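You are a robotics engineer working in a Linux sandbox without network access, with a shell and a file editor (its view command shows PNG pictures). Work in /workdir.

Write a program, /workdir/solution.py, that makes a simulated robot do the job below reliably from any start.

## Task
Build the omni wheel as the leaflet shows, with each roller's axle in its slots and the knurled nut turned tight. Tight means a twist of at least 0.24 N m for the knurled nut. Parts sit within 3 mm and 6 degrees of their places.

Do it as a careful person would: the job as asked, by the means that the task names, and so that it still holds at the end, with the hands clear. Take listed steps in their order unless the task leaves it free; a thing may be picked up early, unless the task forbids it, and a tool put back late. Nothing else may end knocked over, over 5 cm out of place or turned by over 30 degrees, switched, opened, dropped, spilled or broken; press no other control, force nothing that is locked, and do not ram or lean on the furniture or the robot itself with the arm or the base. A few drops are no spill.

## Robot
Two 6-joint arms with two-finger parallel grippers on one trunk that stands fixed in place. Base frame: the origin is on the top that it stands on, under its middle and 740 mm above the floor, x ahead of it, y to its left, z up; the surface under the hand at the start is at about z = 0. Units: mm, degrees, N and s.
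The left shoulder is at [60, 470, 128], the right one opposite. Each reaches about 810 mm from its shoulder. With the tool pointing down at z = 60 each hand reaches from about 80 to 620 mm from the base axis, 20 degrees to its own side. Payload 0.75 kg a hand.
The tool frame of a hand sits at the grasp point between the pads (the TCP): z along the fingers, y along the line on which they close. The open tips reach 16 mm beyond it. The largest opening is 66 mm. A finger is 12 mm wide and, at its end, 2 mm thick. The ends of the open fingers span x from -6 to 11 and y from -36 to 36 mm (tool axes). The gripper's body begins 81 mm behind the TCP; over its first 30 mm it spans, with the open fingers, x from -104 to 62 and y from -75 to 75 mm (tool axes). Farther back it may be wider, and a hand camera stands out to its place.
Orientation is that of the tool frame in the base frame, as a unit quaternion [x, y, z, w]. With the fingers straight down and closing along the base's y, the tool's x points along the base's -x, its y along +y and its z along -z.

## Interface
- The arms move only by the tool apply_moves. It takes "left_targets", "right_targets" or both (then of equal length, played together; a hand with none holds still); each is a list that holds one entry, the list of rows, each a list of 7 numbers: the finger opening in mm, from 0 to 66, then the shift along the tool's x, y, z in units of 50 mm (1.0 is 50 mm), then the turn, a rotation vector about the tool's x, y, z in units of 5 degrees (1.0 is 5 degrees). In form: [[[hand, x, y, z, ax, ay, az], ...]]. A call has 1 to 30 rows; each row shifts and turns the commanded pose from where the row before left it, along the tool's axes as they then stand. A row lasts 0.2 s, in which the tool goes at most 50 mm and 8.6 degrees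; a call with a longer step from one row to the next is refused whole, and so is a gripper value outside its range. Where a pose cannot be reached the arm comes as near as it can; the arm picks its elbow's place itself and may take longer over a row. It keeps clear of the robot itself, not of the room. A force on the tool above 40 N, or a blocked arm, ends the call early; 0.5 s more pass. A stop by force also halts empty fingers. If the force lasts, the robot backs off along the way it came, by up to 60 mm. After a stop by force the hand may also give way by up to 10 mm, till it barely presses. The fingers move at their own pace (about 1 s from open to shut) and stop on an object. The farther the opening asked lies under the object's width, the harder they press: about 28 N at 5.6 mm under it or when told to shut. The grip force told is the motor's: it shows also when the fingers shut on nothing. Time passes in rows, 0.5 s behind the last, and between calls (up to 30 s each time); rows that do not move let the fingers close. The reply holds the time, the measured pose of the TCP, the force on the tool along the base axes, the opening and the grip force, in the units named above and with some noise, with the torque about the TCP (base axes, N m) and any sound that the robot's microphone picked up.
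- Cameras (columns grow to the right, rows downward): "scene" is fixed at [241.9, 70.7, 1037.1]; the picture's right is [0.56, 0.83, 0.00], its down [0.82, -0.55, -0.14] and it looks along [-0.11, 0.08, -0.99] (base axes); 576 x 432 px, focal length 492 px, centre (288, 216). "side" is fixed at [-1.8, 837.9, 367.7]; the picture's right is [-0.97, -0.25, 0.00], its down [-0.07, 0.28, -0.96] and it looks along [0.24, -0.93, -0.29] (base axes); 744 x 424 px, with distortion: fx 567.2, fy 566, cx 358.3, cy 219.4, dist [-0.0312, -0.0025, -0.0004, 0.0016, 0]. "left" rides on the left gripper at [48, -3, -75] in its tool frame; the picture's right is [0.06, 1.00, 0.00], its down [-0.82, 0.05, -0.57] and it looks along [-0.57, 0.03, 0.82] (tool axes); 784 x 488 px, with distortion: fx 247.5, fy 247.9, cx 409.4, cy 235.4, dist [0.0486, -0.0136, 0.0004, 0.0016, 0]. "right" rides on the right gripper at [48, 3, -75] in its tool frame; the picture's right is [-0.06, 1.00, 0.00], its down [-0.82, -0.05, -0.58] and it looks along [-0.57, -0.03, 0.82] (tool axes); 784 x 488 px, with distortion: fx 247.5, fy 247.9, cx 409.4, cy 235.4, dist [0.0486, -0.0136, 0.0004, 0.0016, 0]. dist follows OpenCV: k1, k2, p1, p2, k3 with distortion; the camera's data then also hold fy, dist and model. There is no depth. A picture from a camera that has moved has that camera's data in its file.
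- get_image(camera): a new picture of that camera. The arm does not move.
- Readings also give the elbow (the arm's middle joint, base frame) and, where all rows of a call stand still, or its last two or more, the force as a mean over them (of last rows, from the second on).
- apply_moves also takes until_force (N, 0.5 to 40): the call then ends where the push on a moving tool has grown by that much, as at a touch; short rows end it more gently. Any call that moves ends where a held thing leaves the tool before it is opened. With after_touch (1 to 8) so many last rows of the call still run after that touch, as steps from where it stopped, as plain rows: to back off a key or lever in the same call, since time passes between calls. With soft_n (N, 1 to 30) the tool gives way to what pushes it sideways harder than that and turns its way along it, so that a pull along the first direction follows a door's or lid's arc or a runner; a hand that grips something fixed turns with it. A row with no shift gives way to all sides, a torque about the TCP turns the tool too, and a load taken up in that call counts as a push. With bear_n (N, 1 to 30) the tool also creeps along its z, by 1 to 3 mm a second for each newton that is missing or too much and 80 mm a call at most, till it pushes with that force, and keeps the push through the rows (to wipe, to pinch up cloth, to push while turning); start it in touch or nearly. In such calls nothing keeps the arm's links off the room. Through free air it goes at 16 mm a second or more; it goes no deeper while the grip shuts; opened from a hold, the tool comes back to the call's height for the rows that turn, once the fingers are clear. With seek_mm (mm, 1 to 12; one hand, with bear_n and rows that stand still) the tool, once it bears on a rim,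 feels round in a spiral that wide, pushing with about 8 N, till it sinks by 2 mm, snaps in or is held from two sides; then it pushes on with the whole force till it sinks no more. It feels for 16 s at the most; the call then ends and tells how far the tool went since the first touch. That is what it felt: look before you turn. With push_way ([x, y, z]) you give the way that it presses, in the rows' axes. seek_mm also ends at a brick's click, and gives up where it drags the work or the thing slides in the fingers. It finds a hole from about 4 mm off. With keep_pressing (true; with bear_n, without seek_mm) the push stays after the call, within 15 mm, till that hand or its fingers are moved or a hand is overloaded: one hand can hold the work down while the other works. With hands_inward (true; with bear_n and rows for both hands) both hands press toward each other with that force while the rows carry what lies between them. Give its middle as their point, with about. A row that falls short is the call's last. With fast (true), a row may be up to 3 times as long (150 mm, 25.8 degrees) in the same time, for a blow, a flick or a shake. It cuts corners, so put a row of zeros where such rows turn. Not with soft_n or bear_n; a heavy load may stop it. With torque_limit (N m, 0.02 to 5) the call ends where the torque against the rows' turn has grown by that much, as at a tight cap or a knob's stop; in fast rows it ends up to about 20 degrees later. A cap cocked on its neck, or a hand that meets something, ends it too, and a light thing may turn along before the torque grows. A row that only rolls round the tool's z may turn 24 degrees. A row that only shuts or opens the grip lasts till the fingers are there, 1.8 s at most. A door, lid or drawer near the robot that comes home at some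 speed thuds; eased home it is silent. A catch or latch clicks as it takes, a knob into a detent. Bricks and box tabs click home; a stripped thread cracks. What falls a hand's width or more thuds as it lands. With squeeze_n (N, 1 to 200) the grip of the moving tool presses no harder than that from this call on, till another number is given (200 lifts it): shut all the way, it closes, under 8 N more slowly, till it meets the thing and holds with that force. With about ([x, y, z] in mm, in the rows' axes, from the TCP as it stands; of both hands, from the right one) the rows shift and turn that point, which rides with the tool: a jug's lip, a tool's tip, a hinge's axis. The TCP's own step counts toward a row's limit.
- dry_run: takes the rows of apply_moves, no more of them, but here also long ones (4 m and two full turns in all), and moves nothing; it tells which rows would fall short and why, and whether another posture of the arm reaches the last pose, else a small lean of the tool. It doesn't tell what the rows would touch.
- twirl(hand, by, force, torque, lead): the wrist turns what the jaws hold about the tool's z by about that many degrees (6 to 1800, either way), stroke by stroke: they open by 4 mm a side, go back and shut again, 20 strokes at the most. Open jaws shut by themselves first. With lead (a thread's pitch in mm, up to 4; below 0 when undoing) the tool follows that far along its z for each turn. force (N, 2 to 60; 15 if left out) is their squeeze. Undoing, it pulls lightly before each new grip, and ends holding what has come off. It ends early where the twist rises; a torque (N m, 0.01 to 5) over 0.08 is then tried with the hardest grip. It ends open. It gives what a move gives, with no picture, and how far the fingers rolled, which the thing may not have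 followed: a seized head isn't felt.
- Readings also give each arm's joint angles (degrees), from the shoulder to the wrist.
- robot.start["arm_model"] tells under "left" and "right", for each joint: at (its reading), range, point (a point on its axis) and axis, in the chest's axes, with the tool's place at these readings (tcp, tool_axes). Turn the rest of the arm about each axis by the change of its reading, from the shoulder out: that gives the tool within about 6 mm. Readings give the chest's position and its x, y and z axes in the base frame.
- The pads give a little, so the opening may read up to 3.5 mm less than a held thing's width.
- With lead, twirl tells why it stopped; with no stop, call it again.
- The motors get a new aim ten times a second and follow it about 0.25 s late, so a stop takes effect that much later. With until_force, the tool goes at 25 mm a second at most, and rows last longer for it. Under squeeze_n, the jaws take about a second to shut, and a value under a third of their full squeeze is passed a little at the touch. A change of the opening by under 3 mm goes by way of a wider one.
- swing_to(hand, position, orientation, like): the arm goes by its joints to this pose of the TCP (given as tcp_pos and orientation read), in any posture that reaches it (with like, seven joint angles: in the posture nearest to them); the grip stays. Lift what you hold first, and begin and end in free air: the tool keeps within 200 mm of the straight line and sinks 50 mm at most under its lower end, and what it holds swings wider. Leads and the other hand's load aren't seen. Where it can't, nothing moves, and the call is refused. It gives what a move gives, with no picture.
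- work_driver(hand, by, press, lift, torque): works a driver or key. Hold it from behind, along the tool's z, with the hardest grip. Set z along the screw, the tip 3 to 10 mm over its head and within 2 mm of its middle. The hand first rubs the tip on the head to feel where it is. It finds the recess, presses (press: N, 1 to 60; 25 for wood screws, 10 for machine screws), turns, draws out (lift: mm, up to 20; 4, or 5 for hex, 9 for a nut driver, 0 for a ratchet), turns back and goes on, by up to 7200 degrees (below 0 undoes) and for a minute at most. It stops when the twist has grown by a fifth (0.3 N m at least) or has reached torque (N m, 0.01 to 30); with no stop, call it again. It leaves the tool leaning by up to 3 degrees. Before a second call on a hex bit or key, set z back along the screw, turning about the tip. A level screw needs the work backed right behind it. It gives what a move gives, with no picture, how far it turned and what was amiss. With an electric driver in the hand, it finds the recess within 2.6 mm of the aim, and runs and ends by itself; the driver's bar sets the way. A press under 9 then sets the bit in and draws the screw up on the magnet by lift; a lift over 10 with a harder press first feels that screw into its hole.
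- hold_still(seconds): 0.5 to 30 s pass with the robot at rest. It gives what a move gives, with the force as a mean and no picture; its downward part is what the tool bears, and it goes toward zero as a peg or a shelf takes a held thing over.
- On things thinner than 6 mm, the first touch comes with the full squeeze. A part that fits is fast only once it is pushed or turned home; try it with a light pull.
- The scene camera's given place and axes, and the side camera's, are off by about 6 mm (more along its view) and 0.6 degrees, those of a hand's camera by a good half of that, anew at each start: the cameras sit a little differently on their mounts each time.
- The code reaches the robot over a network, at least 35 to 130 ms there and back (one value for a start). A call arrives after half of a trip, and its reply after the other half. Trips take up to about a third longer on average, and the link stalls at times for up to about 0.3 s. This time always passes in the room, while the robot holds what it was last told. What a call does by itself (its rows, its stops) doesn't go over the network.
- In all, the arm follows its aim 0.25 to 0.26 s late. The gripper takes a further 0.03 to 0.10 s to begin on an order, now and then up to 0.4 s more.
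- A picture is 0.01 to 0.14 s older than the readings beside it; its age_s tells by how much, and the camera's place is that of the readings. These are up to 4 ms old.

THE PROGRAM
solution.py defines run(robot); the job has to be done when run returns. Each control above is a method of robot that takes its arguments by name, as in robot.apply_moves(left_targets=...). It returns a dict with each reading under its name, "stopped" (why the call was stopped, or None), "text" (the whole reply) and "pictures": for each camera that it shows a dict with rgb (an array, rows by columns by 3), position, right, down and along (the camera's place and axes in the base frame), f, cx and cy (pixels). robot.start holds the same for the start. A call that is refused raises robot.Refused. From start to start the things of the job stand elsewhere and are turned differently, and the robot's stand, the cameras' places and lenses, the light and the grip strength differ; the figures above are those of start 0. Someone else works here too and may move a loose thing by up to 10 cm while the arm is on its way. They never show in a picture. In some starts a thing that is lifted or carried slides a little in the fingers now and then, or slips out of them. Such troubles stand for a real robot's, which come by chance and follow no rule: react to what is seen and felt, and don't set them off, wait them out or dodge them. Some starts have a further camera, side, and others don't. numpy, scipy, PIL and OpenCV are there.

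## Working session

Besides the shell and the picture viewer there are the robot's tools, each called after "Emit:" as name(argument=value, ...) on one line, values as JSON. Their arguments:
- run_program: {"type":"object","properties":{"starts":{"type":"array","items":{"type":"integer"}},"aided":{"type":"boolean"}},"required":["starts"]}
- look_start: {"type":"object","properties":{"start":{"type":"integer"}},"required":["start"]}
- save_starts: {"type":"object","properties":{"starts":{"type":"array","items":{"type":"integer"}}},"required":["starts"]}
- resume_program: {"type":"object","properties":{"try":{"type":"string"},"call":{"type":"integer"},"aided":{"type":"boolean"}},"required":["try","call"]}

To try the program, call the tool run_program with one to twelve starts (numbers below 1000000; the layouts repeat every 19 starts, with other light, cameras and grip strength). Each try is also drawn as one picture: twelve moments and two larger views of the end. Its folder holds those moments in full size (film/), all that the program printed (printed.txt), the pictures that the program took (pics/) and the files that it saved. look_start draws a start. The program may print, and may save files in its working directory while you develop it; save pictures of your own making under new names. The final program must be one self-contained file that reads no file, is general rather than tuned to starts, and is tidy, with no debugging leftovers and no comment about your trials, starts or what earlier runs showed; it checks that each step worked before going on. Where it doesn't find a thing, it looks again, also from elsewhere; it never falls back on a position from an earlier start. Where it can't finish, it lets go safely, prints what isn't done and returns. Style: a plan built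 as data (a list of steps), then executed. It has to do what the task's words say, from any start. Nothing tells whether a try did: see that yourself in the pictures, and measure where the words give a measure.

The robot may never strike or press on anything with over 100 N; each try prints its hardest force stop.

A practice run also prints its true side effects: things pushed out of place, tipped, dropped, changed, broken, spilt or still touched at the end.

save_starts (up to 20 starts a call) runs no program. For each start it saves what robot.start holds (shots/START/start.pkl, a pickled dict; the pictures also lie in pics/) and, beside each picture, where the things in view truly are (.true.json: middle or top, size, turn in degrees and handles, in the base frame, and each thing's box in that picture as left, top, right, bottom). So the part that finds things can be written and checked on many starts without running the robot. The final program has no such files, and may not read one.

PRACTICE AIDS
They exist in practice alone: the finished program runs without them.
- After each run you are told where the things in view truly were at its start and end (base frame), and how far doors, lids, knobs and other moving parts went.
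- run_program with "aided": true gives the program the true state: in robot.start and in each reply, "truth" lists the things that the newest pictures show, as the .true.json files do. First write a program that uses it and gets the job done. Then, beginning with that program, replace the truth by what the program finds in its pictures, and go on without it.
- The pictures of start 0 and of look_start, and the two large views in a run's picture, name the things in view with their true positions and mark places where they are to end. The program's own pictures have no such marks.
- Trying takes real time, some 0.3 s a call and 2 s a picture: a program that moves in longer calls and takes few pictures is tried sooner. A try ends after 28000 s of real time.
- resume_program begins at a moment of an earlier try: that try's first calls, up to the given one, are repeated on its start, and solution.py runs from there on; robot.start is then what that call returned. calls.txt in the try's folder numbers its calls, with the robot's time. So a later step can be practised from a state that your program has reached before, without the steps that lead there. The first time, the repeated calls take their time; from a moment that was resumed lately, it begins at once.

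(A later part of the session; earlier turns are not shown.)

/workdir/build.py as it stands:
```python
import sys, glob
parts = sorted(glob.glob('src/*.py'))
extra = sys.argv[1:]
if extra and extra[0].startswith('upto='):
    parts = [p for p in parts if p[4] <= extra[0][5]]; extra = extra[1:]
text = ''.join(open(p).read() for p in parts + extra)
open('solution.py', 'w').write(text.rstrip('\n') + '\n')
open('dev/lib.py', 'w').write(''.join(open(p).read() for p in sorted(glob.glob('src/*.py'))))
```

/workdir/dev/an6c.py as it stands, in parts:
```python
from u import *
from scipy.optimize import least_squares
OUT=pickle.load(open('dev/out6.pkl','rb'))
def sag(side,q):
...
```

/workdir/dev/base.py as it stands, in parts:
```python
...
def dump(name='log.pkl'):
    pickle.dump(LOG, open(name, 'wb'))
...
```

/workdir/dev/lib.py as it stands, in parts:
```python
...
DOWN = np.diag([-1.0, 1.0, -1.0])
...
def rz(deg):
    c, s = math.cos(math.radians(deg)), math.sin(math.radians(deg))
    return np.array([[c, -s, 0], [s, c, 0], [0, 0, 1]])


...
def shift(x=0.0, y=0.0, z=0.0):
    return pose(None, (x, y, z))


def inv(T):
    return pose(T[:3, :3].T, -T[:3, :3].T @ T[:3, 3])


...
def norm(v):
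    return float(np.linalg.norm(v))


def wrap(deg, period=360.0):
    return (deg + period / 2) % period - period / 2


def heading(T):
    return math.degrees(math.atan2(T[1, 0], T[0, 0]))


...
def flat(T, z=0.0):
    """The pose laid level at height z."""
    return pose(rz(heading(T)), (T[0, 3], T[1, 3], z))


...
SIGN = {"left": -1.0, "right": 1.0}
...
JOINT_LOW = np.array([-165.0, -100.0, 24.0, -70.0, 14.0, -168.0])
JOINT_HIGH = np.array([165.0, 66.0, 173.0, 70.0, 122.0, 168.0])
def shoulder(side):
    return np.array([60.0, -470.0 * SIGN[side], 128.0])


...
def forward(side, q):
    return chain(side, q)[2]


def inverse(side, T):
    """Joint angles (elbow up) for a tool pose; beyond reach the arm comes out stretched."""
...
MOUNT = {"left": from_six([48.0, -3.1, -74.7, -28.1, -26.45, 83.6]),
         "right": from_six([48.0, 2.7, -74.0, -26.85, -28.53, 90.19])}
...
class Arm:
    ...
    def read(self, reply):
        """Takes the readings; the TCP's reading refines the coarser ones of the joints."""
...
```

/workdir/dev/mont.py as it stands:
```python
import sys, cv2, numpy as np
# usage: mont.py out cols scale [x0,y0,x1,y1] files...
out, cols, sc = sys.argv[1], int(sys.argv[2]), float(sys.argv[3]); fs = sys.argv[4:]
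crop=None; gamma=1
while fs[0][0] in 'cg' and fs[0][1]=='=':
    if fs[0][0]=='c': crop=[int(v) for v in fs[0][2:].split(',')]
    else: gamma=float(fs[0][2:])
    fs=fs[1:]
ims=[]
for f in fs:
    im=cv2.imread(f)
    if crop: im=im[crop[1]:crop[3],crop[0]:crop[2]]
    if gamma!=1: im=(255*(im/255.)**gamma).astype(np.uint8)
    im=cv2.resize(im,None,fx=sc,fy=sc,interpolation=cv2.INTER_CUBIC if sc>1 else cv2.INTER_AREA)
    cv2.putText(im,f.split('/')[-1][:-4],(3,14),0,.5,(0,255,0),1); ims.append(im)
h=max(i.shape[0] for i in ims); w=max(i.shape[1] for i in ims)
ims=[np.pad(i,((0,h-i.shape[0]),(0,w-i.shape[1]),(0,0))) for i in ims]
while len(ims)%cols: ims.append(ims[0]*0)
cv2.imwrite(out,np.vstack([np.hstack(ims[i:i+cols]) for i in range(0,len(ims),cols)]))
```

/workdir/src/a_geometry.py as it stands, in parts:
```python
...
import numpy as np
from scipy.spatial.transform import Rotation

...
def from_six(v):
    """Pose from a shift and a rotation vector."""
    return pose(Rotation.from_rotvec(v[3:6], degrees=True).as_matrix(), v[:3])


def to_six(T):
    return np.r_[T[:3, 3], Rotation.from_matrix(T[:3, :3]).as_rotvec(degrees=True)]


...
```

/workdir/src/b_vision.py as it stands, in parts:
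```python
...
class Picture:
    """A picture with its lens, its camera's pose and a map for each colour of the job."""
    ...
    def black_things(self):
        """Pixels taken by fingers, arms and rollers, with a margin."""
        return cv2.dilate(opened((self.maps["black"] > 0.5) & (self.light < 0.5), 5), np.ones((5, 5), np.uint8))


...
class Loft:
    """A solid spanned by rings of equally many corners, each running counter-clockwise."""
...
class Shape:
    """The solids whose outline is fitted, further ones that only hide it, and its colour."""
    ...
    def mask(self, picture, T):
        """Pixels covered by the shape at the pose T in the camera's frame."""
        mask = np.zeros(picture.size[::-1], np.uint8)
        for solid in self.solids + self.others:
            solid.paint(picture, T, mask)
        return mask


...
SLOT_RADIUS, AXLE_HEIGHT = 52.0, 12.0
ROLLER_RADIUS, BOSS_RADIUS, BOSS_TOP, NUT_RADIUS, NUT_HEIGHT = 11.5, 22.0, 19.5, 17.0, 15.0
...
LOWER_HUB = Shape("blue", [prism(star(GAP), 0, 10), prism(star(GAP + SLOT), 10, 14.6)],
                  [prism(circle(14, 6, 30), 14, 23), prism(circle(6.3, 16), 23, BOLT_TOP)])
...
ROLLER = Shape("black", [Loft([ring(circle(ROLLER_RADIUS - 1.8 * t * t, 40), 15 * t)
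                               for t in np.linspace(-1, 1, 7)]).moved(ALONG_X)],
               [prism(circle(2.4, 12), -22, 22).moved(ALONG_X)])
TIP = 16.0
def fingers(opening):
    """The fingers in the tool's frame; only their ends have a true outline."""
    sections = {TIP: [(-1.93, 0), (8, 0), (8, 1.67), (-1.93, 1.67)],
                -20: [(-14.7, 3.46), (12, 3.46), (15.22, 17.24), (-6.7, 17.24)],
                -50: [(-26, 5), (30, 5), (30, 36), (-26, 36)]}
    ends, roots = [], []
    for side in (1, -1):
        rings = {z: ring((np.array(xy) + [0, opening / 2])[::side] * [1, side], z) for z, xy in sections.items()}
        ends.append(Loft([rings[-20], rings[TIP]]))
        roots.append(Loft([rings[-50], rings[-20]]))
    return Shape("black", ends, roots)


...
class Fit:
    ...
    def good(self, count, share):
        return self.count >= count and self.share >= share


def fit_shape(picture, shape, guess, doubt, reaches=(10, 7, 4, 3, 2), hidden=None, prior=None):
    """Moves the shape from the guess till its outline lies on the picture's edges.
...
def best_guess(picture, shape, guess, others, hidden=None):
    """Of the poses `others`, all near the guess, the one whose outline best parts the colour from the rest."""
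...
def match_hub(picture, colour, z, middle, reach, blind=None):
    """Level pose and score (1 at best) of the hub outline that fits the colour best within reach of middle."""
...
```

```bash
cd /workdir && python3 - <<'EOF'
import sys; sys.path.insert(0,'dev')
from u import *
for st in range(19):
    s=pickle.load(open(f'shots/{st}/start.pkl','rb')); p=s['pictures']['scene']
    print(st,p['position'],p['along'],p['rgb'].shape,round(p['f']), 'side' in s['pictures'] and s['pictures']['side']['position'], s['left_tcp_pos'], s['right_tcp_pos'])
EOF
python3 dev/mont.py v/a.png 4 0.75 $(for i in 1 2 3 5 6 8 9 10 11 12 13 14; do echo shots/$i/pics/000_scene.png; done)
```

```text
0 [ 241.9   70.7 1037.1] [-0.11  0.08 -0.99] (432, 576, 3) 492 [ -1.8 837.9 367.7] [301.0, 291.3, 321.8] [349.5, -55.0, 214.0]
1 [-125.8  450.   815.2] [ 0.39 -0.44 -0.81] (432, 576, 3) 579 [447.9 769.7 307.5] [417.8, 290.0, 215.0] [341.6, -93.9, 214.5]
2 [ 174.1  113.2 1014.4] [ 0.04 -0.06 -1.  ] (432, 576, 3) 390 [-411.3  981.1  523.3] [320.9, 149.6, 236.1] [336.9, -108.1, 214.5]
3 [-133.   164.9 1017.6] [ 0.17  0.01 -0.99] (432, 576, 3) 458 [744.9 430.4 522.7] [264.3, 325.0, 324.7] [289.4, 2.6, 212.3]
4 [ 224.  -158.3 1368. ] [ 0.05  0.17 -0.98] (432, 576, 3) 594 [-612.2 1397.8 1495.7] [361.1, 212.1, 215.1] [337.9, -104.9, 214.2]
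5 [ 440.4   18.9 1369.6] [-0.16 -0.04 -0.99] (432, 576, 3) 594 [140.7 766.8 343. ] [339.5, 102.8, 213.1] [342.6, -240.0, 267.2]
6 [-124.8   51.  1043. ] [ 0.26 -0.01 -0.97] (432, 576, 3) 546 [-579.6  533.7  331.6] [283.0, 213.5, 286.8] [347.8, -68.8, 213.7]
7 [-118.6  -60.3 1001.9] [ 0.4   0.15 -0.91] (432, 576, 3) 560 [234.9 866.6 356.8] [321.5, 268.7, 290.6] [348.6, -62.5, 212.0]
8 [-46.1  38.7 993.6] [ 0.2  -0.06 -0.98] (432, 576, 3) 594 [-419.2  531.3  362.6] [372.3, 191.1, 214.6] [275.7, -90.6, 270.0]
9 [   4.2  -12.4 1028.6] [ 0.21  0.18 -0.96] (432, 576, 3) 490 [-255.   754.8  497. ] [394.9, 385.4, 257.6] [290.2, -0.6, 211.9]
10 [-117.9  -36.6 1084.2] [ 0.23  0.05 -0.97] (432, 576, 3) 410 [-468.  600.  461.] [343.5, 338.9, 269.1] [396.0, -469.7, 204.3]
11 [ 111.4 -101.3 1072.8] [ 0.02  0.09 -1.  ] (432, 576, 3) 484 [-290.1  657.5  546.1] [309.4, 173.8, 267.6] [327.3, -134.8, 215.3]
12 [  -5.1  233.1 1016.6] [ 0.22 -0.09 -0.97] (432, 576, 3) 459 [741.8 678.8 454.2] [336.3, 248.9, 275.6] [346.2, -73.5, 212.8]
13 [ 427.2 -213.2  984.1] [-0.14  0.28 -0.95] (432, 576, 3) 411 [ 47.6 792.4 488.6] [324.5, 141.7, 214.3] [326.5, -136.9, 214.4]
14 [ -13.1 -122.7 1059.6] [ 0.33  0.09 -0.94] (432, 576, 3) 542 [120.6 776.  415.9] [327.4, 135.2, 214.6] [327.1, -135.5, 214.7]
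15 [ -74.   -59.9 1388.4] [ 0.26  0.11 -0.96] (432, 576, 3) 594 [503.6 832.6 371.5] [268.5, 231.9, 334.3] [350.7, -47.5, 212.9]
16 [  28.     2.5 1022.7] [ 0.2   0.13 -0.97] (432, 576, 3) 508 [169.2 844.7 414.4] [342.6, 240.5, 243.8] [352.9, -33.0, 213.3]
17 [ 552.6  203.3 1321.4] [-0.26 -0.12 -0.96] (432, 576, 3) 594 [-332.4  601.8  486.9] [376.0, 183.7, 214.1] [283.9, -59.4, 243.1]
18 [ -13.2  111.2 1029.4] [ 0.19 -0.   -0.98] (432, 576, 3) 454 [ 58.3 864.2 491.8] [310.4, 281.2, 305.5] [289.3, -18.4, 213.0]
```

View /workdir/v/a.png

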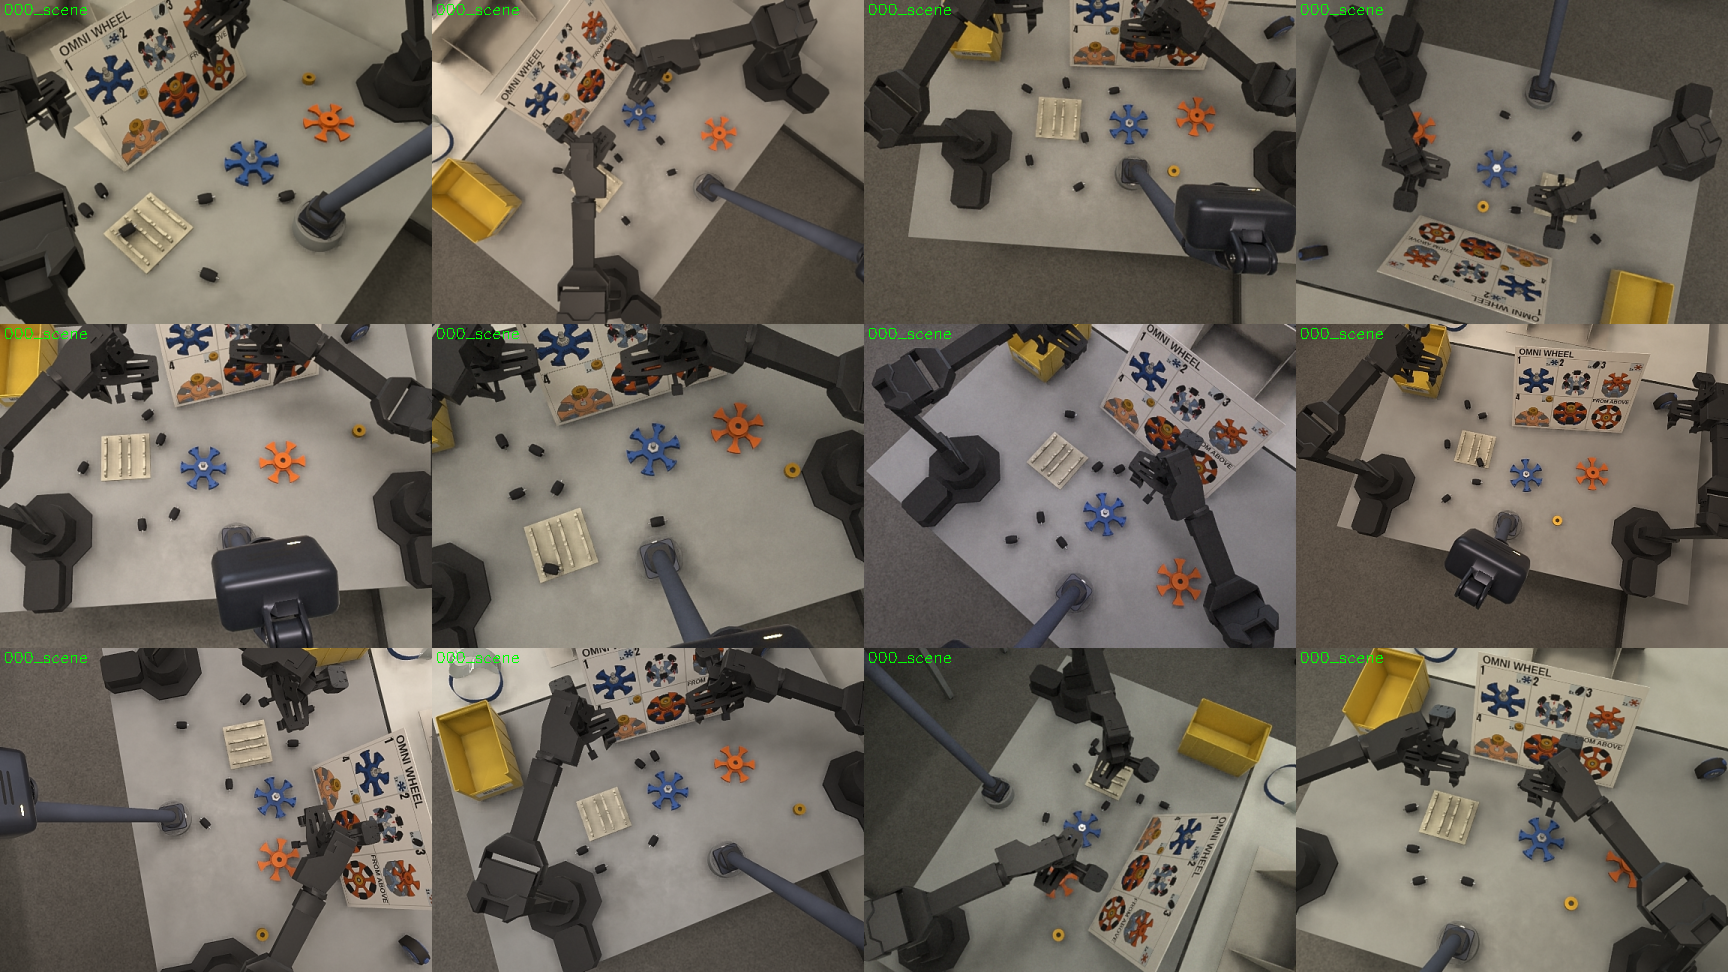

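```bash
cd /workdir && python3 - <<'EOF'
import re
s=open('src/b_vision.py').read()
s=s.replace('''        ends.append(Loft([rings[-20], rings[TIP]]))
        roots.append(Loft([rings[-50], rings[-20]]))''','''        ends.append(Loft([rings[-20], rings[TIP]]))
        roots.append(Loft([rings[-50], rings[-20]]))''')
s=s.replace('''{TIP: [(-1.93, 0), (8, 0), (8, 1.67), (-1.93, 1.67)],
                -20: [(-14.7, 3.46), (12, 3.46), (15.22, 17.24), (-6.7, 17.24)],''','''{TIP: [(-1.33, 0), (8.6, 0), (8.6, 1.67), (-1.33, 1.67)],
                -20: [(-13.88, 3.46), (12.82, 3.46), (16.04, 17.24), (-5.88, 17.24)],''')
open('src/b_vision.py','w').write(s)
s=open('src/a_geometry.py').read()
s=s.replace("from scipy.spatial.transform import Rotation","from scipy.optimize import least_squares\nfrom scipy.spatial.transform import Rotation")
open('src/a_geometry.py','w').write(s)
EOF
python3 - <<'EOF'
import sys; sys.path.insert(0,'/workdir/dev')
from u import *
C=from_six([.7,0,0,0,-.35,0])
for s in MOUNT: print(s,to_six(C@MOUNT[s]))
EOF
```

```text
left [ 49.16  -3.1  -74.41 -28.36 -26.73  83.53]
right [ 49.15   2.7  -73.71 -27.13 -28.8   90.13]
```

```bash
cd /workdir && python3 - <<'EOF'
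s=open('src/b_vision.py').read()
s=s.replace('''{TIP: [(-1.33, 0), (8.6, 0), (8.6, 1.67), (-1.33, 1.67)],
                -20: [(-13.88, 3.46), (12.82, 3.46), (16.04, 17.24), (-5.88, 17.24)],''','''{TIP: [(-1.93, 0), (8, 0), (8, 1.67), (-1.93, 1.67)],
                -20: [(-14.7, 3.46), (12, 3.46), (15.22, 17.24), (-6.7, 17.24)],''')
open('src/b_vision.py','w').write(s)
EOF
cat > src/c_arm.py <<'EOF'
# ---------------------------------------------------------------------------- one arm

MOUNT = {"left": from_six([48.0, -3.1, -74.7, -28.1, -26.45, 83.6]),
         "right": from_six([48.0, 2.7, -74.0, -26.85, -28.53, 90.19])}
WIDE = 66.0
LEAD_MIDDLE = np.array([0.0, -0.8, 0.15, 0.0, -0.17, 0.0])
LEAD_PLAY = np.array([0.18, 1.15, 0.3, 0.2, 0.25, 0.2])
RESTING = np.array([0.03, 0.06, 0.05, 0.07, 0.07, 0.15])


class Setback(Exception):
    """A step did not go as meant."""


class Arm:
    """One arm with its hand camera.

    Poses given to it are true ones: the errors of the joints' readings (`offsets`) and of the
    camera's mount are learnt from pictures.  Friction holds each joint until its command leads
    it by some angle, so long moves add these angles and fine ones are corrected as they go.
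    """

    def __init__(self, robot, side):
        self.robot, self.side = robot, side
        self.mount = MOUNT[side]
        self.offsets = np.zeros(6)
        self.read(robot.start)
        self.restart()
        self.grip = min(self.opening, WIDE)

    def read(self, reply):
        """Takes the readings; the TCP's reading refines the coarser ones of the joints."""
        self.reply = reply
        self.told = pose(Rotation.from_quat(reply[self.side + "_orientation"]).as_matrix(),
                         reply[self.side + "_tcp_pos"])
        q = np.delete(np.array(reply[self.side + "_joint angles"], float), 2)
        place = forward(self.side, q)[:3, 3]
        J = np.stack([forward(self.side, q + 0.01 * e)[:3, 3] - place for e in np.eye(6)], 1) * 100
        self.q = q + np.linalg.pinv(J) @ (self.told[:3, 3] - place)
        self.opening = reply[self.side + "_opening"]
        self.force = np.array(reply[self.side + "_ft_force"], float)
        self.torque = np.array(reply[self.side + "_ft_torque"], float)

    def restart(self):
        """After a stop the robot takes the measured pose as the commanded one."""
        self.command = self.told
        self.aim = self.q.copy()

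    @property
    def pose(self):
        return forward(self.side, self.q + self.offsets)

    def joints(self, T):
        return inverse(self.side, T) - self.offsets

    def look(self):
        data = self.robot.get_image(camera=self.side)["pictures"][self.side]
        return Picture(data, self.pose @ self.mount)

    def rows(self, aims):
        """Rows that lead the commanded pose through these joint angles."""
        rows = []
        for aim in aims:
            start = self.command
            whole = to_six(inv(start) @ forward(self.side, aim))
            parts = max(1, math.ceil(norm(whole[:3]) / 48), math.ceil(norm(whole[3:]) / 8.4))
            for k in range(1, parts + 1):
                T = start @ from_six(whole * k / parts)
                step = to_six(inv(self.command) @ T)
                rows.append([float(self.grip)] + (step[:3] / 50).tolist() + (step[3:] / 5).tolist())
                self.command = T
            self.aim = np.array(aim)
        return rows

    def play(self, rows, **options):
        """Sends rows; returns why they were stopped, if they were."""
        for i in range(0, len(rows), 30):
            self.read(self.robot.apply_moves(**{self.side + "_targets": [rows[i:i + 30]]}, **options))
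            if self.reply["stopped"]:
                self.restart()
                return self.reply["stopped"]
        return None

    def still(self, count=1):
        return [[float(self.grip)] + [0.0] * 6 for _ in range(count)]

    def set_grip(self, opening, **options):
        self.grip = opening
        return self.play(self.still(), **options)

    def follow(self, path, **options):
        """Moves through joint angles, one to a row, leading each joint by its friction."""
        path = np.vstack([self.q, path])
        lead, aims = self.aim - self.q, []
        for i in range(1, len(path)):
            ahead = path[min(i + 2, len(path) - 1)] - path[i - 1]
            resting = np.clip(lead, LEAD_MIDDLE - LEAD_PLAY, LEAD_MIDDLE + LEAD_PLAY)
            wanted = np.where(np.abs(ahead) > RESTING, LEAD_MIDDLE + np.sign(ahead) * LEAD_PLAY, resting)
            if i == 1 and np.abs(wanted - lead).max() > 0.5:
                aims += [path[0] + lead + (wanted - lead) * part for part in (0.6, 0.9)]
            lead = wanted
            aims.append(path[i] + lead)
        return self.play(self.rows(aims), **options)

    def line(self, start, target, step):
        """Joint angles along the straight way between two poses."""
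        whole = to_six(inv(start) @ target)
        count = max(1, math.ceil(norm(whole[:3]) / step), math.ceil(norm(whole[3:]) / min(step, 8.0)))
        return np.array([self.joints(start @ from_six(whole * k / count)) for k in range(1, count + 1)])

    def glide(self, target, step=40.0, **options):
        """A straight move."""
        return self.follow(self.line(self.pose, target, step), **options)

    def nudge(self, target, step=2.0, gain=1.0, **options):
        """A short slow move that leaves the joints' leads as they are; sideways it goes only by gain."""
        start = self.pose
        target = target.copy()
        target[:2, 3] = start[:2, 3] + gain * (target[:2, 3] - start[:2, 3])
        return self.play(self.rows(self.line(start, target, step) + self.aim - self.q), **options)

    def descend(self, target, heights):
        """Comes down to the target by way of these heights above it, mending the miss at each."""
        for i, height in enumerate(heights):
            stopped = self.nudge(shift(z=height) @ target, gain=0.7 if i else 1.0)
            if stopped:
                return stopped
        return None

    def calibrate_mount(self):
        """Finds how the camera sits from the open fingers' ends."""
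        picture, tool, shape = self.look(), self.pose, fingers(self.opening)
        roots = Shape("black", shape.others).mask(picture, inv(self.mount))
        roots = cv2.dilate(roots, np.ones((25, 25), np.uint8))
        others = [tool @ pose(None, self.mount[:3, :3] @ (x, y, z)) for z in np.arange(-12, 12.1, 3)
                  for x in np.arange(-9, 9.1, 1) for y in np.arange(-9, 9.1, 1)]
        guess = best_guess(picture, shape, tool, others, roots)
        fit = fit_shape(picture, shape, guess, (4, 4, 5, 0.3, 0.3, 0.3), (6, 4, 3, 2), roots, tool)
        if fit.good(90, 0.7):
            self.mount = inv(fit.pose) @ picture.camera
        return fit.good(90, 0.7)

    def calibrate_joints(self, views):
        """Finds the joints' offsets from (readings, pose in the tool's frame) of one hub at rest on the table."""
        first = forward(self.side, views[-1][0] + self.offsets) @ views[-1][1]

        def misses(x):
            hub = inv(flat(first) @ from_six([x[6], x[7], 0, 0, 0, x[8]]))
            rows = [to_six(hub @ forward(self.side, q + x[:6]) @ seen) for q, seen in views]
            for row in rows:
                row[5] = wrap(row[5], 60)
            return np.r_[(np.array(rows) / (0.3, 0.3, 0.25, 0.6, 0.6, 0.15)).ravel(), x[:6] / (1, 0.7, 0.8, 3, 2, 3.5)]

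        solved = least_squares(misses, np.r_[self.offsets, 0, 0, 0])
        self.offsets = solved.x[:6]
        return float(np.abs(solved.fun[:-6]).max())


EOF
cat > dev/t_common.py <<'EOF'
import pickle
np.set_printoptions(precision=2, suppress=True, linewidth=170)
LOG = []
def park(A): A.glide(pose(rz(SIGN[A.side]*20) @ DOWN, (280, -SIGN[A.side]*400, 230)))
def see_hub(A, shape, near, reach=60):
    pic = A.look()
    g, score = match_hub(pic, shape.colour, 14 if shape is LOWER_HUB else 8, near, reach)
    return fit_shape(pic, shape, g, (15, 15, 15, 6, 6, 6), (14, 10, 7, 4, 3, 2), pic.black_things())
def ok(A, T):
    q = A.joints(T); return (q > JOINT_LOW).all() and (q < JOINT_HIGH).all()
def calibrate(A, c):
    s = SIGN[A.side]
    A.glide(pose(rz(s*40) @ DOWN, (220, -s*140, 170)))
    print('mount', A.calibrate_mount(), to_six(A.mount))
    rad = np.array([c[0], c[1], 0]) - shoulder(A.side) * [1, 1, 0]; az = math.degrees(math.atan2(rad[1], rad[0]))
    views = []
    for yaw, h, dx, dy in ((-90, 140, 0, -90), (-90, 140, 0, 40), (0, 150, 0, 90), (0, 150, 0, -90), (90, 140, 0, 0), (0, 80, 0, 0)):
        T = pose(rz(az + yaw) @ DOWN, (c[0], c[1], h)) @ shift(dx, dy, 0)
        if not ok(A, T): continue
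        A.glide(T); A.play(A.still())
        f = see_hub(A, LOWER_HUB, c)
        if f.good(120, .6): views.append((A.q.copy(), inv(A.pose) @ f.pose))
        if views: w = A.calibrate_joints(views)
        print(f.count, round(f.share, 2), round(w, 1), A.offsets)
    return flat(A.pose @ views[-1][1])
def see_roller(A, near):
    pic = A.look()
    hid = cv2.dilate(fingers(A.opening).mask(pic, inv(A.mount)), np.ones((5, 5), np.uint8))
    best = None
    for yaw in range(0, 180, 30):
        g = pose(rz(yaw), (near[0], near[1], ROLLER_RADIUS))
        g = best_guess(pic, ROLLER, g, [shift(x, y) @ g for x in range(-20, 21, 2) for y in range(-20, 21, 2)], hid)
        f = fit_shape(pic, ROLLER, g, (10, 10, 4, .01, 2, 30), (10, 7, 4, 3, 2), hid)
        if best is None or f.count > best.count: best = f
    return best
EOF
cat > dev/t_roll.py <<'EOF'
def run(robot):
    th = {}
    for t in robot.start['truth']: th.setdefault(t['name'], []).append(t)
    L, R = Arm(robot, 'left'), Arm(robot, 'right')
    park(L); park(R)
    A = L
    hub = calibrate(A, th['lower hub'][0]['centre'])
    print('hub', hub[:3, 3], heading(hub))
    def snap(tag, extra=None):
        r = robot.get_image(camera=A.side)
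        LOG.append((tag, A.side, r['pictures'][A.side], A.pose, A.mount, A.opening, extra, r.get('truth')))
        pickle.dump(LOG, open('log.pkl', 'wb'))
    def facing(T):
        return min((T, T @ pose(rz(180))), key=lambda t: abs(A.joints(t)[5]))
    for k, t in enumerate(th['roller']):
        c = t['centre']
        A.glide(shift(z=120 - A.pose[2, 3]) @ A.pose)
        T = facing(pose(rz(t['yaw']) @ DOWN, (c[0], c[1], 70)))
        A.glide(shift(z=50) @ T); A.glide(T, 10)
        f = see_roller(A, c)
        print('roller', c, t['yaw'], f.pose[:3, 3], round(heading(f.pose), 1), f.count, round(f.share, 2))
        G = facing(flat(f.pose, ROLLER_RADIUS) @ pose(DOWN)) @ shift(-3, 0, -7.5)
        A.grip = 40
        A.descend(G, (28, 14, 5, 0))
        print(' at grasp', to_six(inv(G) @ A.pose), A.force)
        A.set_grip(16)
        print(' shut', A.opening, A.reply[A.side + '_grasp_force'], to_six(inv(G) @ A.pose))
        rel = inv(A.pose) @ flat(f.pose, ROLLER_RADIUS)
        A.glide(shift(z=25) @ A.pose, 5)
        A.glide(shift(z=75 - A.pose[2, 3]) @ A.pose)
        snap('held', rel)
        S = hub @ pose(rz(60*k)) @ pose(rz(90), (SLOT_RADIUS, 0, AXLE_HEIGHT))
        P = facing(S @ pose(DOWN)) @ shift(-3, 0, -7.5)
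        A.glide(shift(z=55) @ P); A.descend(P, (40, 28))
        snap('hover', (rel, hub))
        pic = A.look()
        h = fit_shape(pic, LOWER_HUB, hub, (3, 3, 1, .5, .5, 3), (10, 7, 4, 3, 2), pic.black_things())
        print(' hub', to_six(inv(hub) @ h.pose), h.count, round(h.share, 2), h.spread)
        hub = flat(h.pose)
        S = hub @ pose(rz(60*k)) @ pose(rz(90), (SLOT_RADIUS, 0, AXLE_HEIGHT))
        P = facing(S @ pose(DOWN)) @ shift(-3, 0, -7.5)
        for height in (21, 15, 9, 4, 0.5):
            A.nudge(shift(z=height) @ P, gain=.7)
            print('  ', height, to_six(inv(P) @ A.pose), A.force)
        snap('in', (rel, hub))
        A.set_grip(31)
        snap('open', (rel, hub))
        A.glide(shift(z=25) @ A.pose, 3)
        print(' up', to_six(inv(P) @ A.pose))
        A.grip = 66
        A.glide(shift(z=35) @ A.pose)
        snap('after', (rel, hub))
    park(A)
    A.glide(pose(DOWN, (700, 300, 230)))
    print(A.reply['stopped'], A.reply['text'][:600])
EOF
python3 build.py dev/t_common.py dev/t_roll.py
```

```text
(no output)
```

Emit:
run_program(starts=[4], aided=true)

```text
start 4: the program ran to its end; ended at 273 s after 189 calls; force stops 0; side effects: none; picture: runs/010_start4/film.png
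truly, at the start (base frame, mm): lower hub middle [323.0, 7.0, 23.0], turned 22.0 degrees; roller middle [93.0, 149.0, 12.0], turned 86.0 degrees; roller middle [336.0, 121.0, 12.0], turned -11.0 degrees; roller middle [191.0, 48.0, 12.0], turned 12.0 degrees; roller middle [345.0, 355.0, 12.0], turned 32.0 degrees; roller middle [203.0, 359.0, 12.0], turned -53.0 degrees; roller middle [424.0, 209.0, 12.0], turned -71.0 degrees; upper hub middle [310.0, -191.0, 10.0], turned -37.0 degrees; knurled nut middle [313.0, -312.0, 8.0], turned 82.0 degrees; roller holder middle [305.0, 230.0, 10.0], turned -90.0 degrees; leaflet middle [587.0, 16.0, 133.0], turned -85.0 degrees; parts bin middle [590.0, 500.0, 63.0], turned -90.0 degrees
truly, at the end (base frame, mm): lower hub middle [323.0, 8.0, 23.0], turned 22.0 degrees; roller middle [371.0, 27.0, 13.0], turned 113.0 degrees; roller middle [330.0, 59.0, 13.0], turned -7.0 degrees; roller middle [282.0, 39.0, 13.0], turned -128.0 degrees; roller middle [275.0, -12.0, 13.0], turned -68.0 degrees; roller middle [270.0, 330.0, 12.0], turned 68.0 degrees; roller middle [365.0, -24.0, 13.0], turned -128.0 degrees; upper hub middle [310.0, -191.0, 10.0], turned -37.0 degrees; knurled nut middle [313.0, -312.0, 8.0], turned 82.0 degrees; parts bin middle [590.0, 500.0, 63.0], turned -90.0 degrees; leaflet middle [587.0, 16.0, 133.0], turned -85.0 degrees; safety goggles middle [870.0, 460.0, 37.0], turned 75.0 degrees; roller holder middle [305.0, 230.0, 10.0], turned -90.0 degrees; tape measure middle [640.0, -440.0, 33.0], turned -65.0 degrees
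355.0, 12.0] 32.0 [344.7  346.68  11.08] 30.8 72 1.0
 at grasp [ 0.75 -0.3   0.08 -0.04  0.33  0.31] [ 1.2 -1.5  5.3]
 shut 21.2 21.9 [ 0.01 -0.88  0.89  0.23  0.04  0.08]
 hub [0.16 0.32 0.24 0.02 0.02 0.21] 88 0.89 [0.05 0.04 0.11 0.11 0.1  0.07]
   21 [ -0.48  -1.6  -21.58   0.23  -0.26   0.15] [ 0.4 -2.7  2.7]
   15 [  0.61  -0.27 -12.9   -0.06   0.34  -0.11] [-1.4  1.5  2.8]
   9 [-0.19 -0.4  -8.82  0.02 -0.07 -0.15] [ 0.5 -4.6  2.9]
   4 [-0.31  0.14 -5.72  0.03 -0.15 -0.22] [ 0.8 -3.2  3.9]
   0.5 [-0.58  0.3  -0.62  0.02 -0.22  0.07] [ 1.4 -3.8  3.7]
 up [  3.     0.69 -20.49  -0.05   0.79   0.28]
roller [203.0, 359.0, 12.0] -53.0 [183.  339.   11.5] 0.0 0 0.0
 at grasp [-0.18 -0.25 -0.33  0.08 -0.09 -0.04] [ 0.4 -0.4  5.4]
 shut 16.0 0.0 [ 0.58  0.23  1.26 -0.13  0.32  0.02]
 hub [ 0.57  0.13  0.17  0.22  0.12 -0.14] 69 0.91 [0.06 0.04 0.08 0.11 0.16 0.11]
   21 [  1.64  -0.37 -18.63  -0.23   0.2   -0.04] [  8.3 -17.3   1.1]
   15 [  1.87   0.68 -12.03  -0.33   0.26  -0.08] [  9.2 -17.9  -0.1]
   9 [ 1.27  0.35 -6.91 -0.02 -0.07 -0.07] [  8.4 -20.1   0. ]
   4 [ 0.79  0.52 -7.61  0.01 -0.08 -0.12] [-2.   3.6 -3.2]
   0.5 [-1.98 -0.81 -8.15  0.73 -0.45  0.28] [ 0.6 -2.3  0.6]
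 up [ -1.18   1.15 -33.93   0.53  -0.44   0.28]
roller [424.0, 209.0, 12.0] -71.0 [421.04 198.56  10.69] 108.3 64 1.0
 at grasp [-0.52 -1.12  0.64  0.13  0.14 -0.12] [ 1.2 -0.7  3.6]
 shut 21.2 20.2 [-0.57 -0.59  1.14  0.07  0.02 -0.09]
 hub [-0.84 -0.37 -0.36  0.18  0.14 -0.15] 118 0.98 [0.05 0.08 0.1  0.19 0.23 0.16]
   21 [  0.47  -0.16 -20.53   0.37   0.09  -0.06] [ 3.  -7.2  0.9]
   15 [ -0.49  -0.01 -12.78   0.2   -0.19  -0.05] [  8.8 -15.8   0.8]
   9 [ 0.52 -0.16 -7.83  0.19  0.02 -0.07] [  9.9 -16.8   0.8]
   4 [ 0.51 -0.01 -6.53  0.09 -0.01 -0.07] [ 3.4 -7.4  0.3]
   0.5 [ 0.68  1.18 -2.6  -0.43 -0.   -0.15] [ 6.7 -9.7  2.1]
 up [  1.44  -0.68 -25.55  -0.64   0.14   0.01]
None t: 272.9
left_tcp_pos: [596.0, 344.9, 179.3]
left_orientation: [0.001, 1.0, 0.023, 0.006]
left_ft_force: [2.8, -1.2, 3.3]
left_ft_torque: [0.08, 0.22, -0.01]
left_opening: 66.0
left_grasp_force: 0.1
left_joint angles: [14.1, 51.0, 0.0, 17.8, -2.8, 111.2, 13.0]
left_elbow: [323.1, 404.0, 269.9]
right_tcp_pos: [271.9, -401.7, 235.8]
right_orientation: [-0.173, 0.985, 0.008, 0.014]
right_ft_force: [0.0, -0.6, -0.2]
right_ft_torque: [-0.04, -0.02, 0.02]
right_opening: 66.0
right_grasp_force: 0.1
right_joint angles: [17.2, -26.9, 0.0, 114.4, 0.8, 90.9, -2.7]
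right_elbow: [-19.0, -494.9, 422.0]
left
```

```bash
cd /workdir && head -48 runs/010_start4/printed.txt | cut -c1-200; tail -22 runs/010_start4/printed.txt | cut -c1-500 | tail -6; ls runs/010_start4/pics | grep png | tr '\n' ' '
```

```text
mount True [ 44.16  -4.89 -73.46 -28.09 -26.24  83.49]
409 0.95 0.2 [ 0.   -0.11 -0.1   3.77 -0.14  0.  ]
396 0.92 0.6 [-0.    0.17 -0.62  3.8   0.29  1.75]
349 0.89 0.9 [-0.    0.08 -0.47  3.74  0.15  1.7 ]
481 0.85 1.4 [-0.    0.08 -0.47  3.71  0.15  1.71]
376 0.94 1.5 [-0.    0.05 -0.41  3.74  0.07  1.68]
hub [315.48  -1.26   0.  ] 20.826849366716317
roller [93.0, 149.0, 12.0] 86.0 [ 87.8  145.04  10.11] 84.7 68 1.0
 at grasp [-0.03  0.14  0.21 -0.07 -0.17  0.11] [-0.8 -1.2  3. ]
 shut 21.2 22.6 [ 0.54 -0.41  1.36  0.32 -0.03  0.15]
 hub [ 0.08 -0.01 -0.04  0.16 -0.07  0.07] 379 0.95 [0.02 0.02 0.05 0.05 0.05 0.02]
   21 [ -0.55   1.84 -22.67   0.08  -0.32  -0.07] [ 2.4 -2.6  3.6]
   15 [  0.01   1.56 -15.62  -0.07  -0.09   0.06] [ 2.2 -1.9  3.2]
   9 [ 0.71  0.37 -8.5  -0.09 -0.04  0.08] [ 1.6 -0.6  3.3]
   4 [ 1.03 -0.76 -2.84  0.19  0.25  0.06] [-2.9  5.2  2.9]
   0.5 [-0.13  0.1  -1.6  -0.07 -0.04  0.02] [ 0.9 -2.   3.9]
 up [  0.25  -0.41 -26.12  -0.02   0.13   0.05]
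roller [336.0, 121.0, 12.0] -11.0 [331.41 112.58  10.43] 167.5 71 1.0
 at grasp [ 0.27 -0.33  0.34 -0.02  0.06  0.18] [ 0.  -0.7  4.6]
 shut 21.2 20.0 [ 0.05 -0.85  1.27 -0.09 -0.11  0.19]
 hub [ 0.1   0.62  0.1   0.41 -0.17  0.2 ] 413 0.98 [0.01 0.02 0.06 0.05 0.06 0.02]
   21 [  0.17  -2.9  -20.05   0.41  -0.2   -0.16] [1.  0.3 2.4]
   15 [  1.2   -1.27 -15.55   0.09   0.22   0.32] [ 1.1 -3.1  2.8]
   9 [  0.6   -0.15 -11.23   0.04   0.14  -0.04] [-1.6  1.3  4.7]
   4 [-0.65  0.09 -2.05 -0.3   0.06 -0.04] [ 1.8 -2.7  3.9]
   0.5 [-0.5   0.08  0.05 -0.17 -0.05 -0.03] [ 1.5 -2.7  3.8]
 up [  1.16   1.66 -26.19  -0.17  -0.05  -0.02]
roller [191.0, 48.0, 12.0] 12.0 [185.12  42.48   9.99] 10.6 71 1.0
 at grasp [ 0.3   0.92  0.06 -0.05 -0.06  0.23] [ 1.  -2.1  3.2]
 shut 21.2 19.1 [0.89 0.83 0.74 0.08 0.02 0.2 ]
 hub [-0.45 -0.44  0.07 -0.14 -0.18  0.09] 182 0.89 [0.03 0.03 0.09 0.09 0.09 0.04]
   21 [  0.28   1.32 -20.9   -0.29  -0.06   0.09] [ 0.6 -2.5  4.2]
   15 [  0.4    0.55 -15.43  -0.09  -0.19   0.05] [ 2.4 -1.4  3. ]
   9 [ 0.75 -0.49 -8.12 -0.06 -0.18  0.06] [ 1.8 -1.6  3.6]
   4 [ 1.05 -1.24 -3.99  0.31  0.08 -0.27] [-4.8  9.1  3.5]
   0.5 [ 1.04 -0.15 -0.39  0.25  0.07 -0.1 ] [-0.5  3.1  5.3]
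 up [  1.62  -2.07 -26.7    0.21   0.17   0.01]
roller [345.0, 355.0, 12.0] 32.0 [344.7  346.68  11.08] 30.8 72 1.0
 at grasp [ 0.75 -0.3   0.08 -0.04  0.33  0.31] [ 1.2 -1.5  5.3]
 shut 21.2 21.9 [ 0.01 -0.88  0.89  0.23  0.04  0.08]
 hub [0.16 0.32 0.24 0.02 0.02 0.21] 88 0.89 [0.05 0.04 0.11 0.11 0.1  0.07]
   21 [ -0.48  -1.6  -21.58   0.23  -0.26   0.15] [ 0.4 -2.7  2.7]
   15 [  0.61  -0.27 -12.9   -0.06   0.34  -0.11] [-1.4  1.5  2.8]
   9 [-0.19 -0.4  -8.82  0.02 -0.07 -0.15] [ 0.5 -4.6  2.9]
   4 [-0.31  0.14 -5.72  0.03 -0.15 -0.22] [ 0.8 -3.2  3.9]
   0.5 [-0.58  0.3  -0.62  0.02 -0.22  0.07] [ 1.4 -3.8  3.7]
 up [  3.     0.69 -20.49  -0.05   0.79   0.28]
roller [203.0, 359.0, 12.0] -53.0 [183.  339.   11.5] 0.0 0 0.0
right_ft_torque: [-0.04, -0.02, 0.02]
right_opening: 66.0
right_grasp_force: 0.1
right_joint angles: [17.2, -26.9, 0.0, 114.4, 0.8, 90.9, -2.7]
right_elbow: [-19.0, -494.9, 422.0]
left
000_left.png 000_right.png 000_scene.png 000_side.png 005_left.png 008_left.png 012_left.png 015_left.png 019_left.png 023_left.png 028_left.png 038_left.png 043_left.png 044_left.png 051_left.png 053_left.png 057_left.png 062_left.png 072_left.png 077_left.png 078_left.png 085_left.png 087_left.png 091_left.png 096_left.png 105_left.png 110_left.png 111_left.png 118_left.png 120_left.png 124_left.png 129_left.png 138_left.png 143_left.png 144_left.png 151_left.png 153_left.png 156_left.png 161_left.png 170_left.png 175_left.png 176_left.png 182_left.png 184_left.png 188_left.png 192_left.png 201_left.png 206_left.png 207_left.png 213_left.png 215_left.png 218_left.png 
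```

```bash
cd /workdir && P=runs/010_start4/pics; python3 dev/mont.py v/a.png 2 1.0 g=0.7 $P/038_left.png $P/043_left.png $P/051_left.png $P/053_left.png $P/110_left.png $P/143_left.png $P/206_left.png $P/218_left.png
```

```text
(no output)
```

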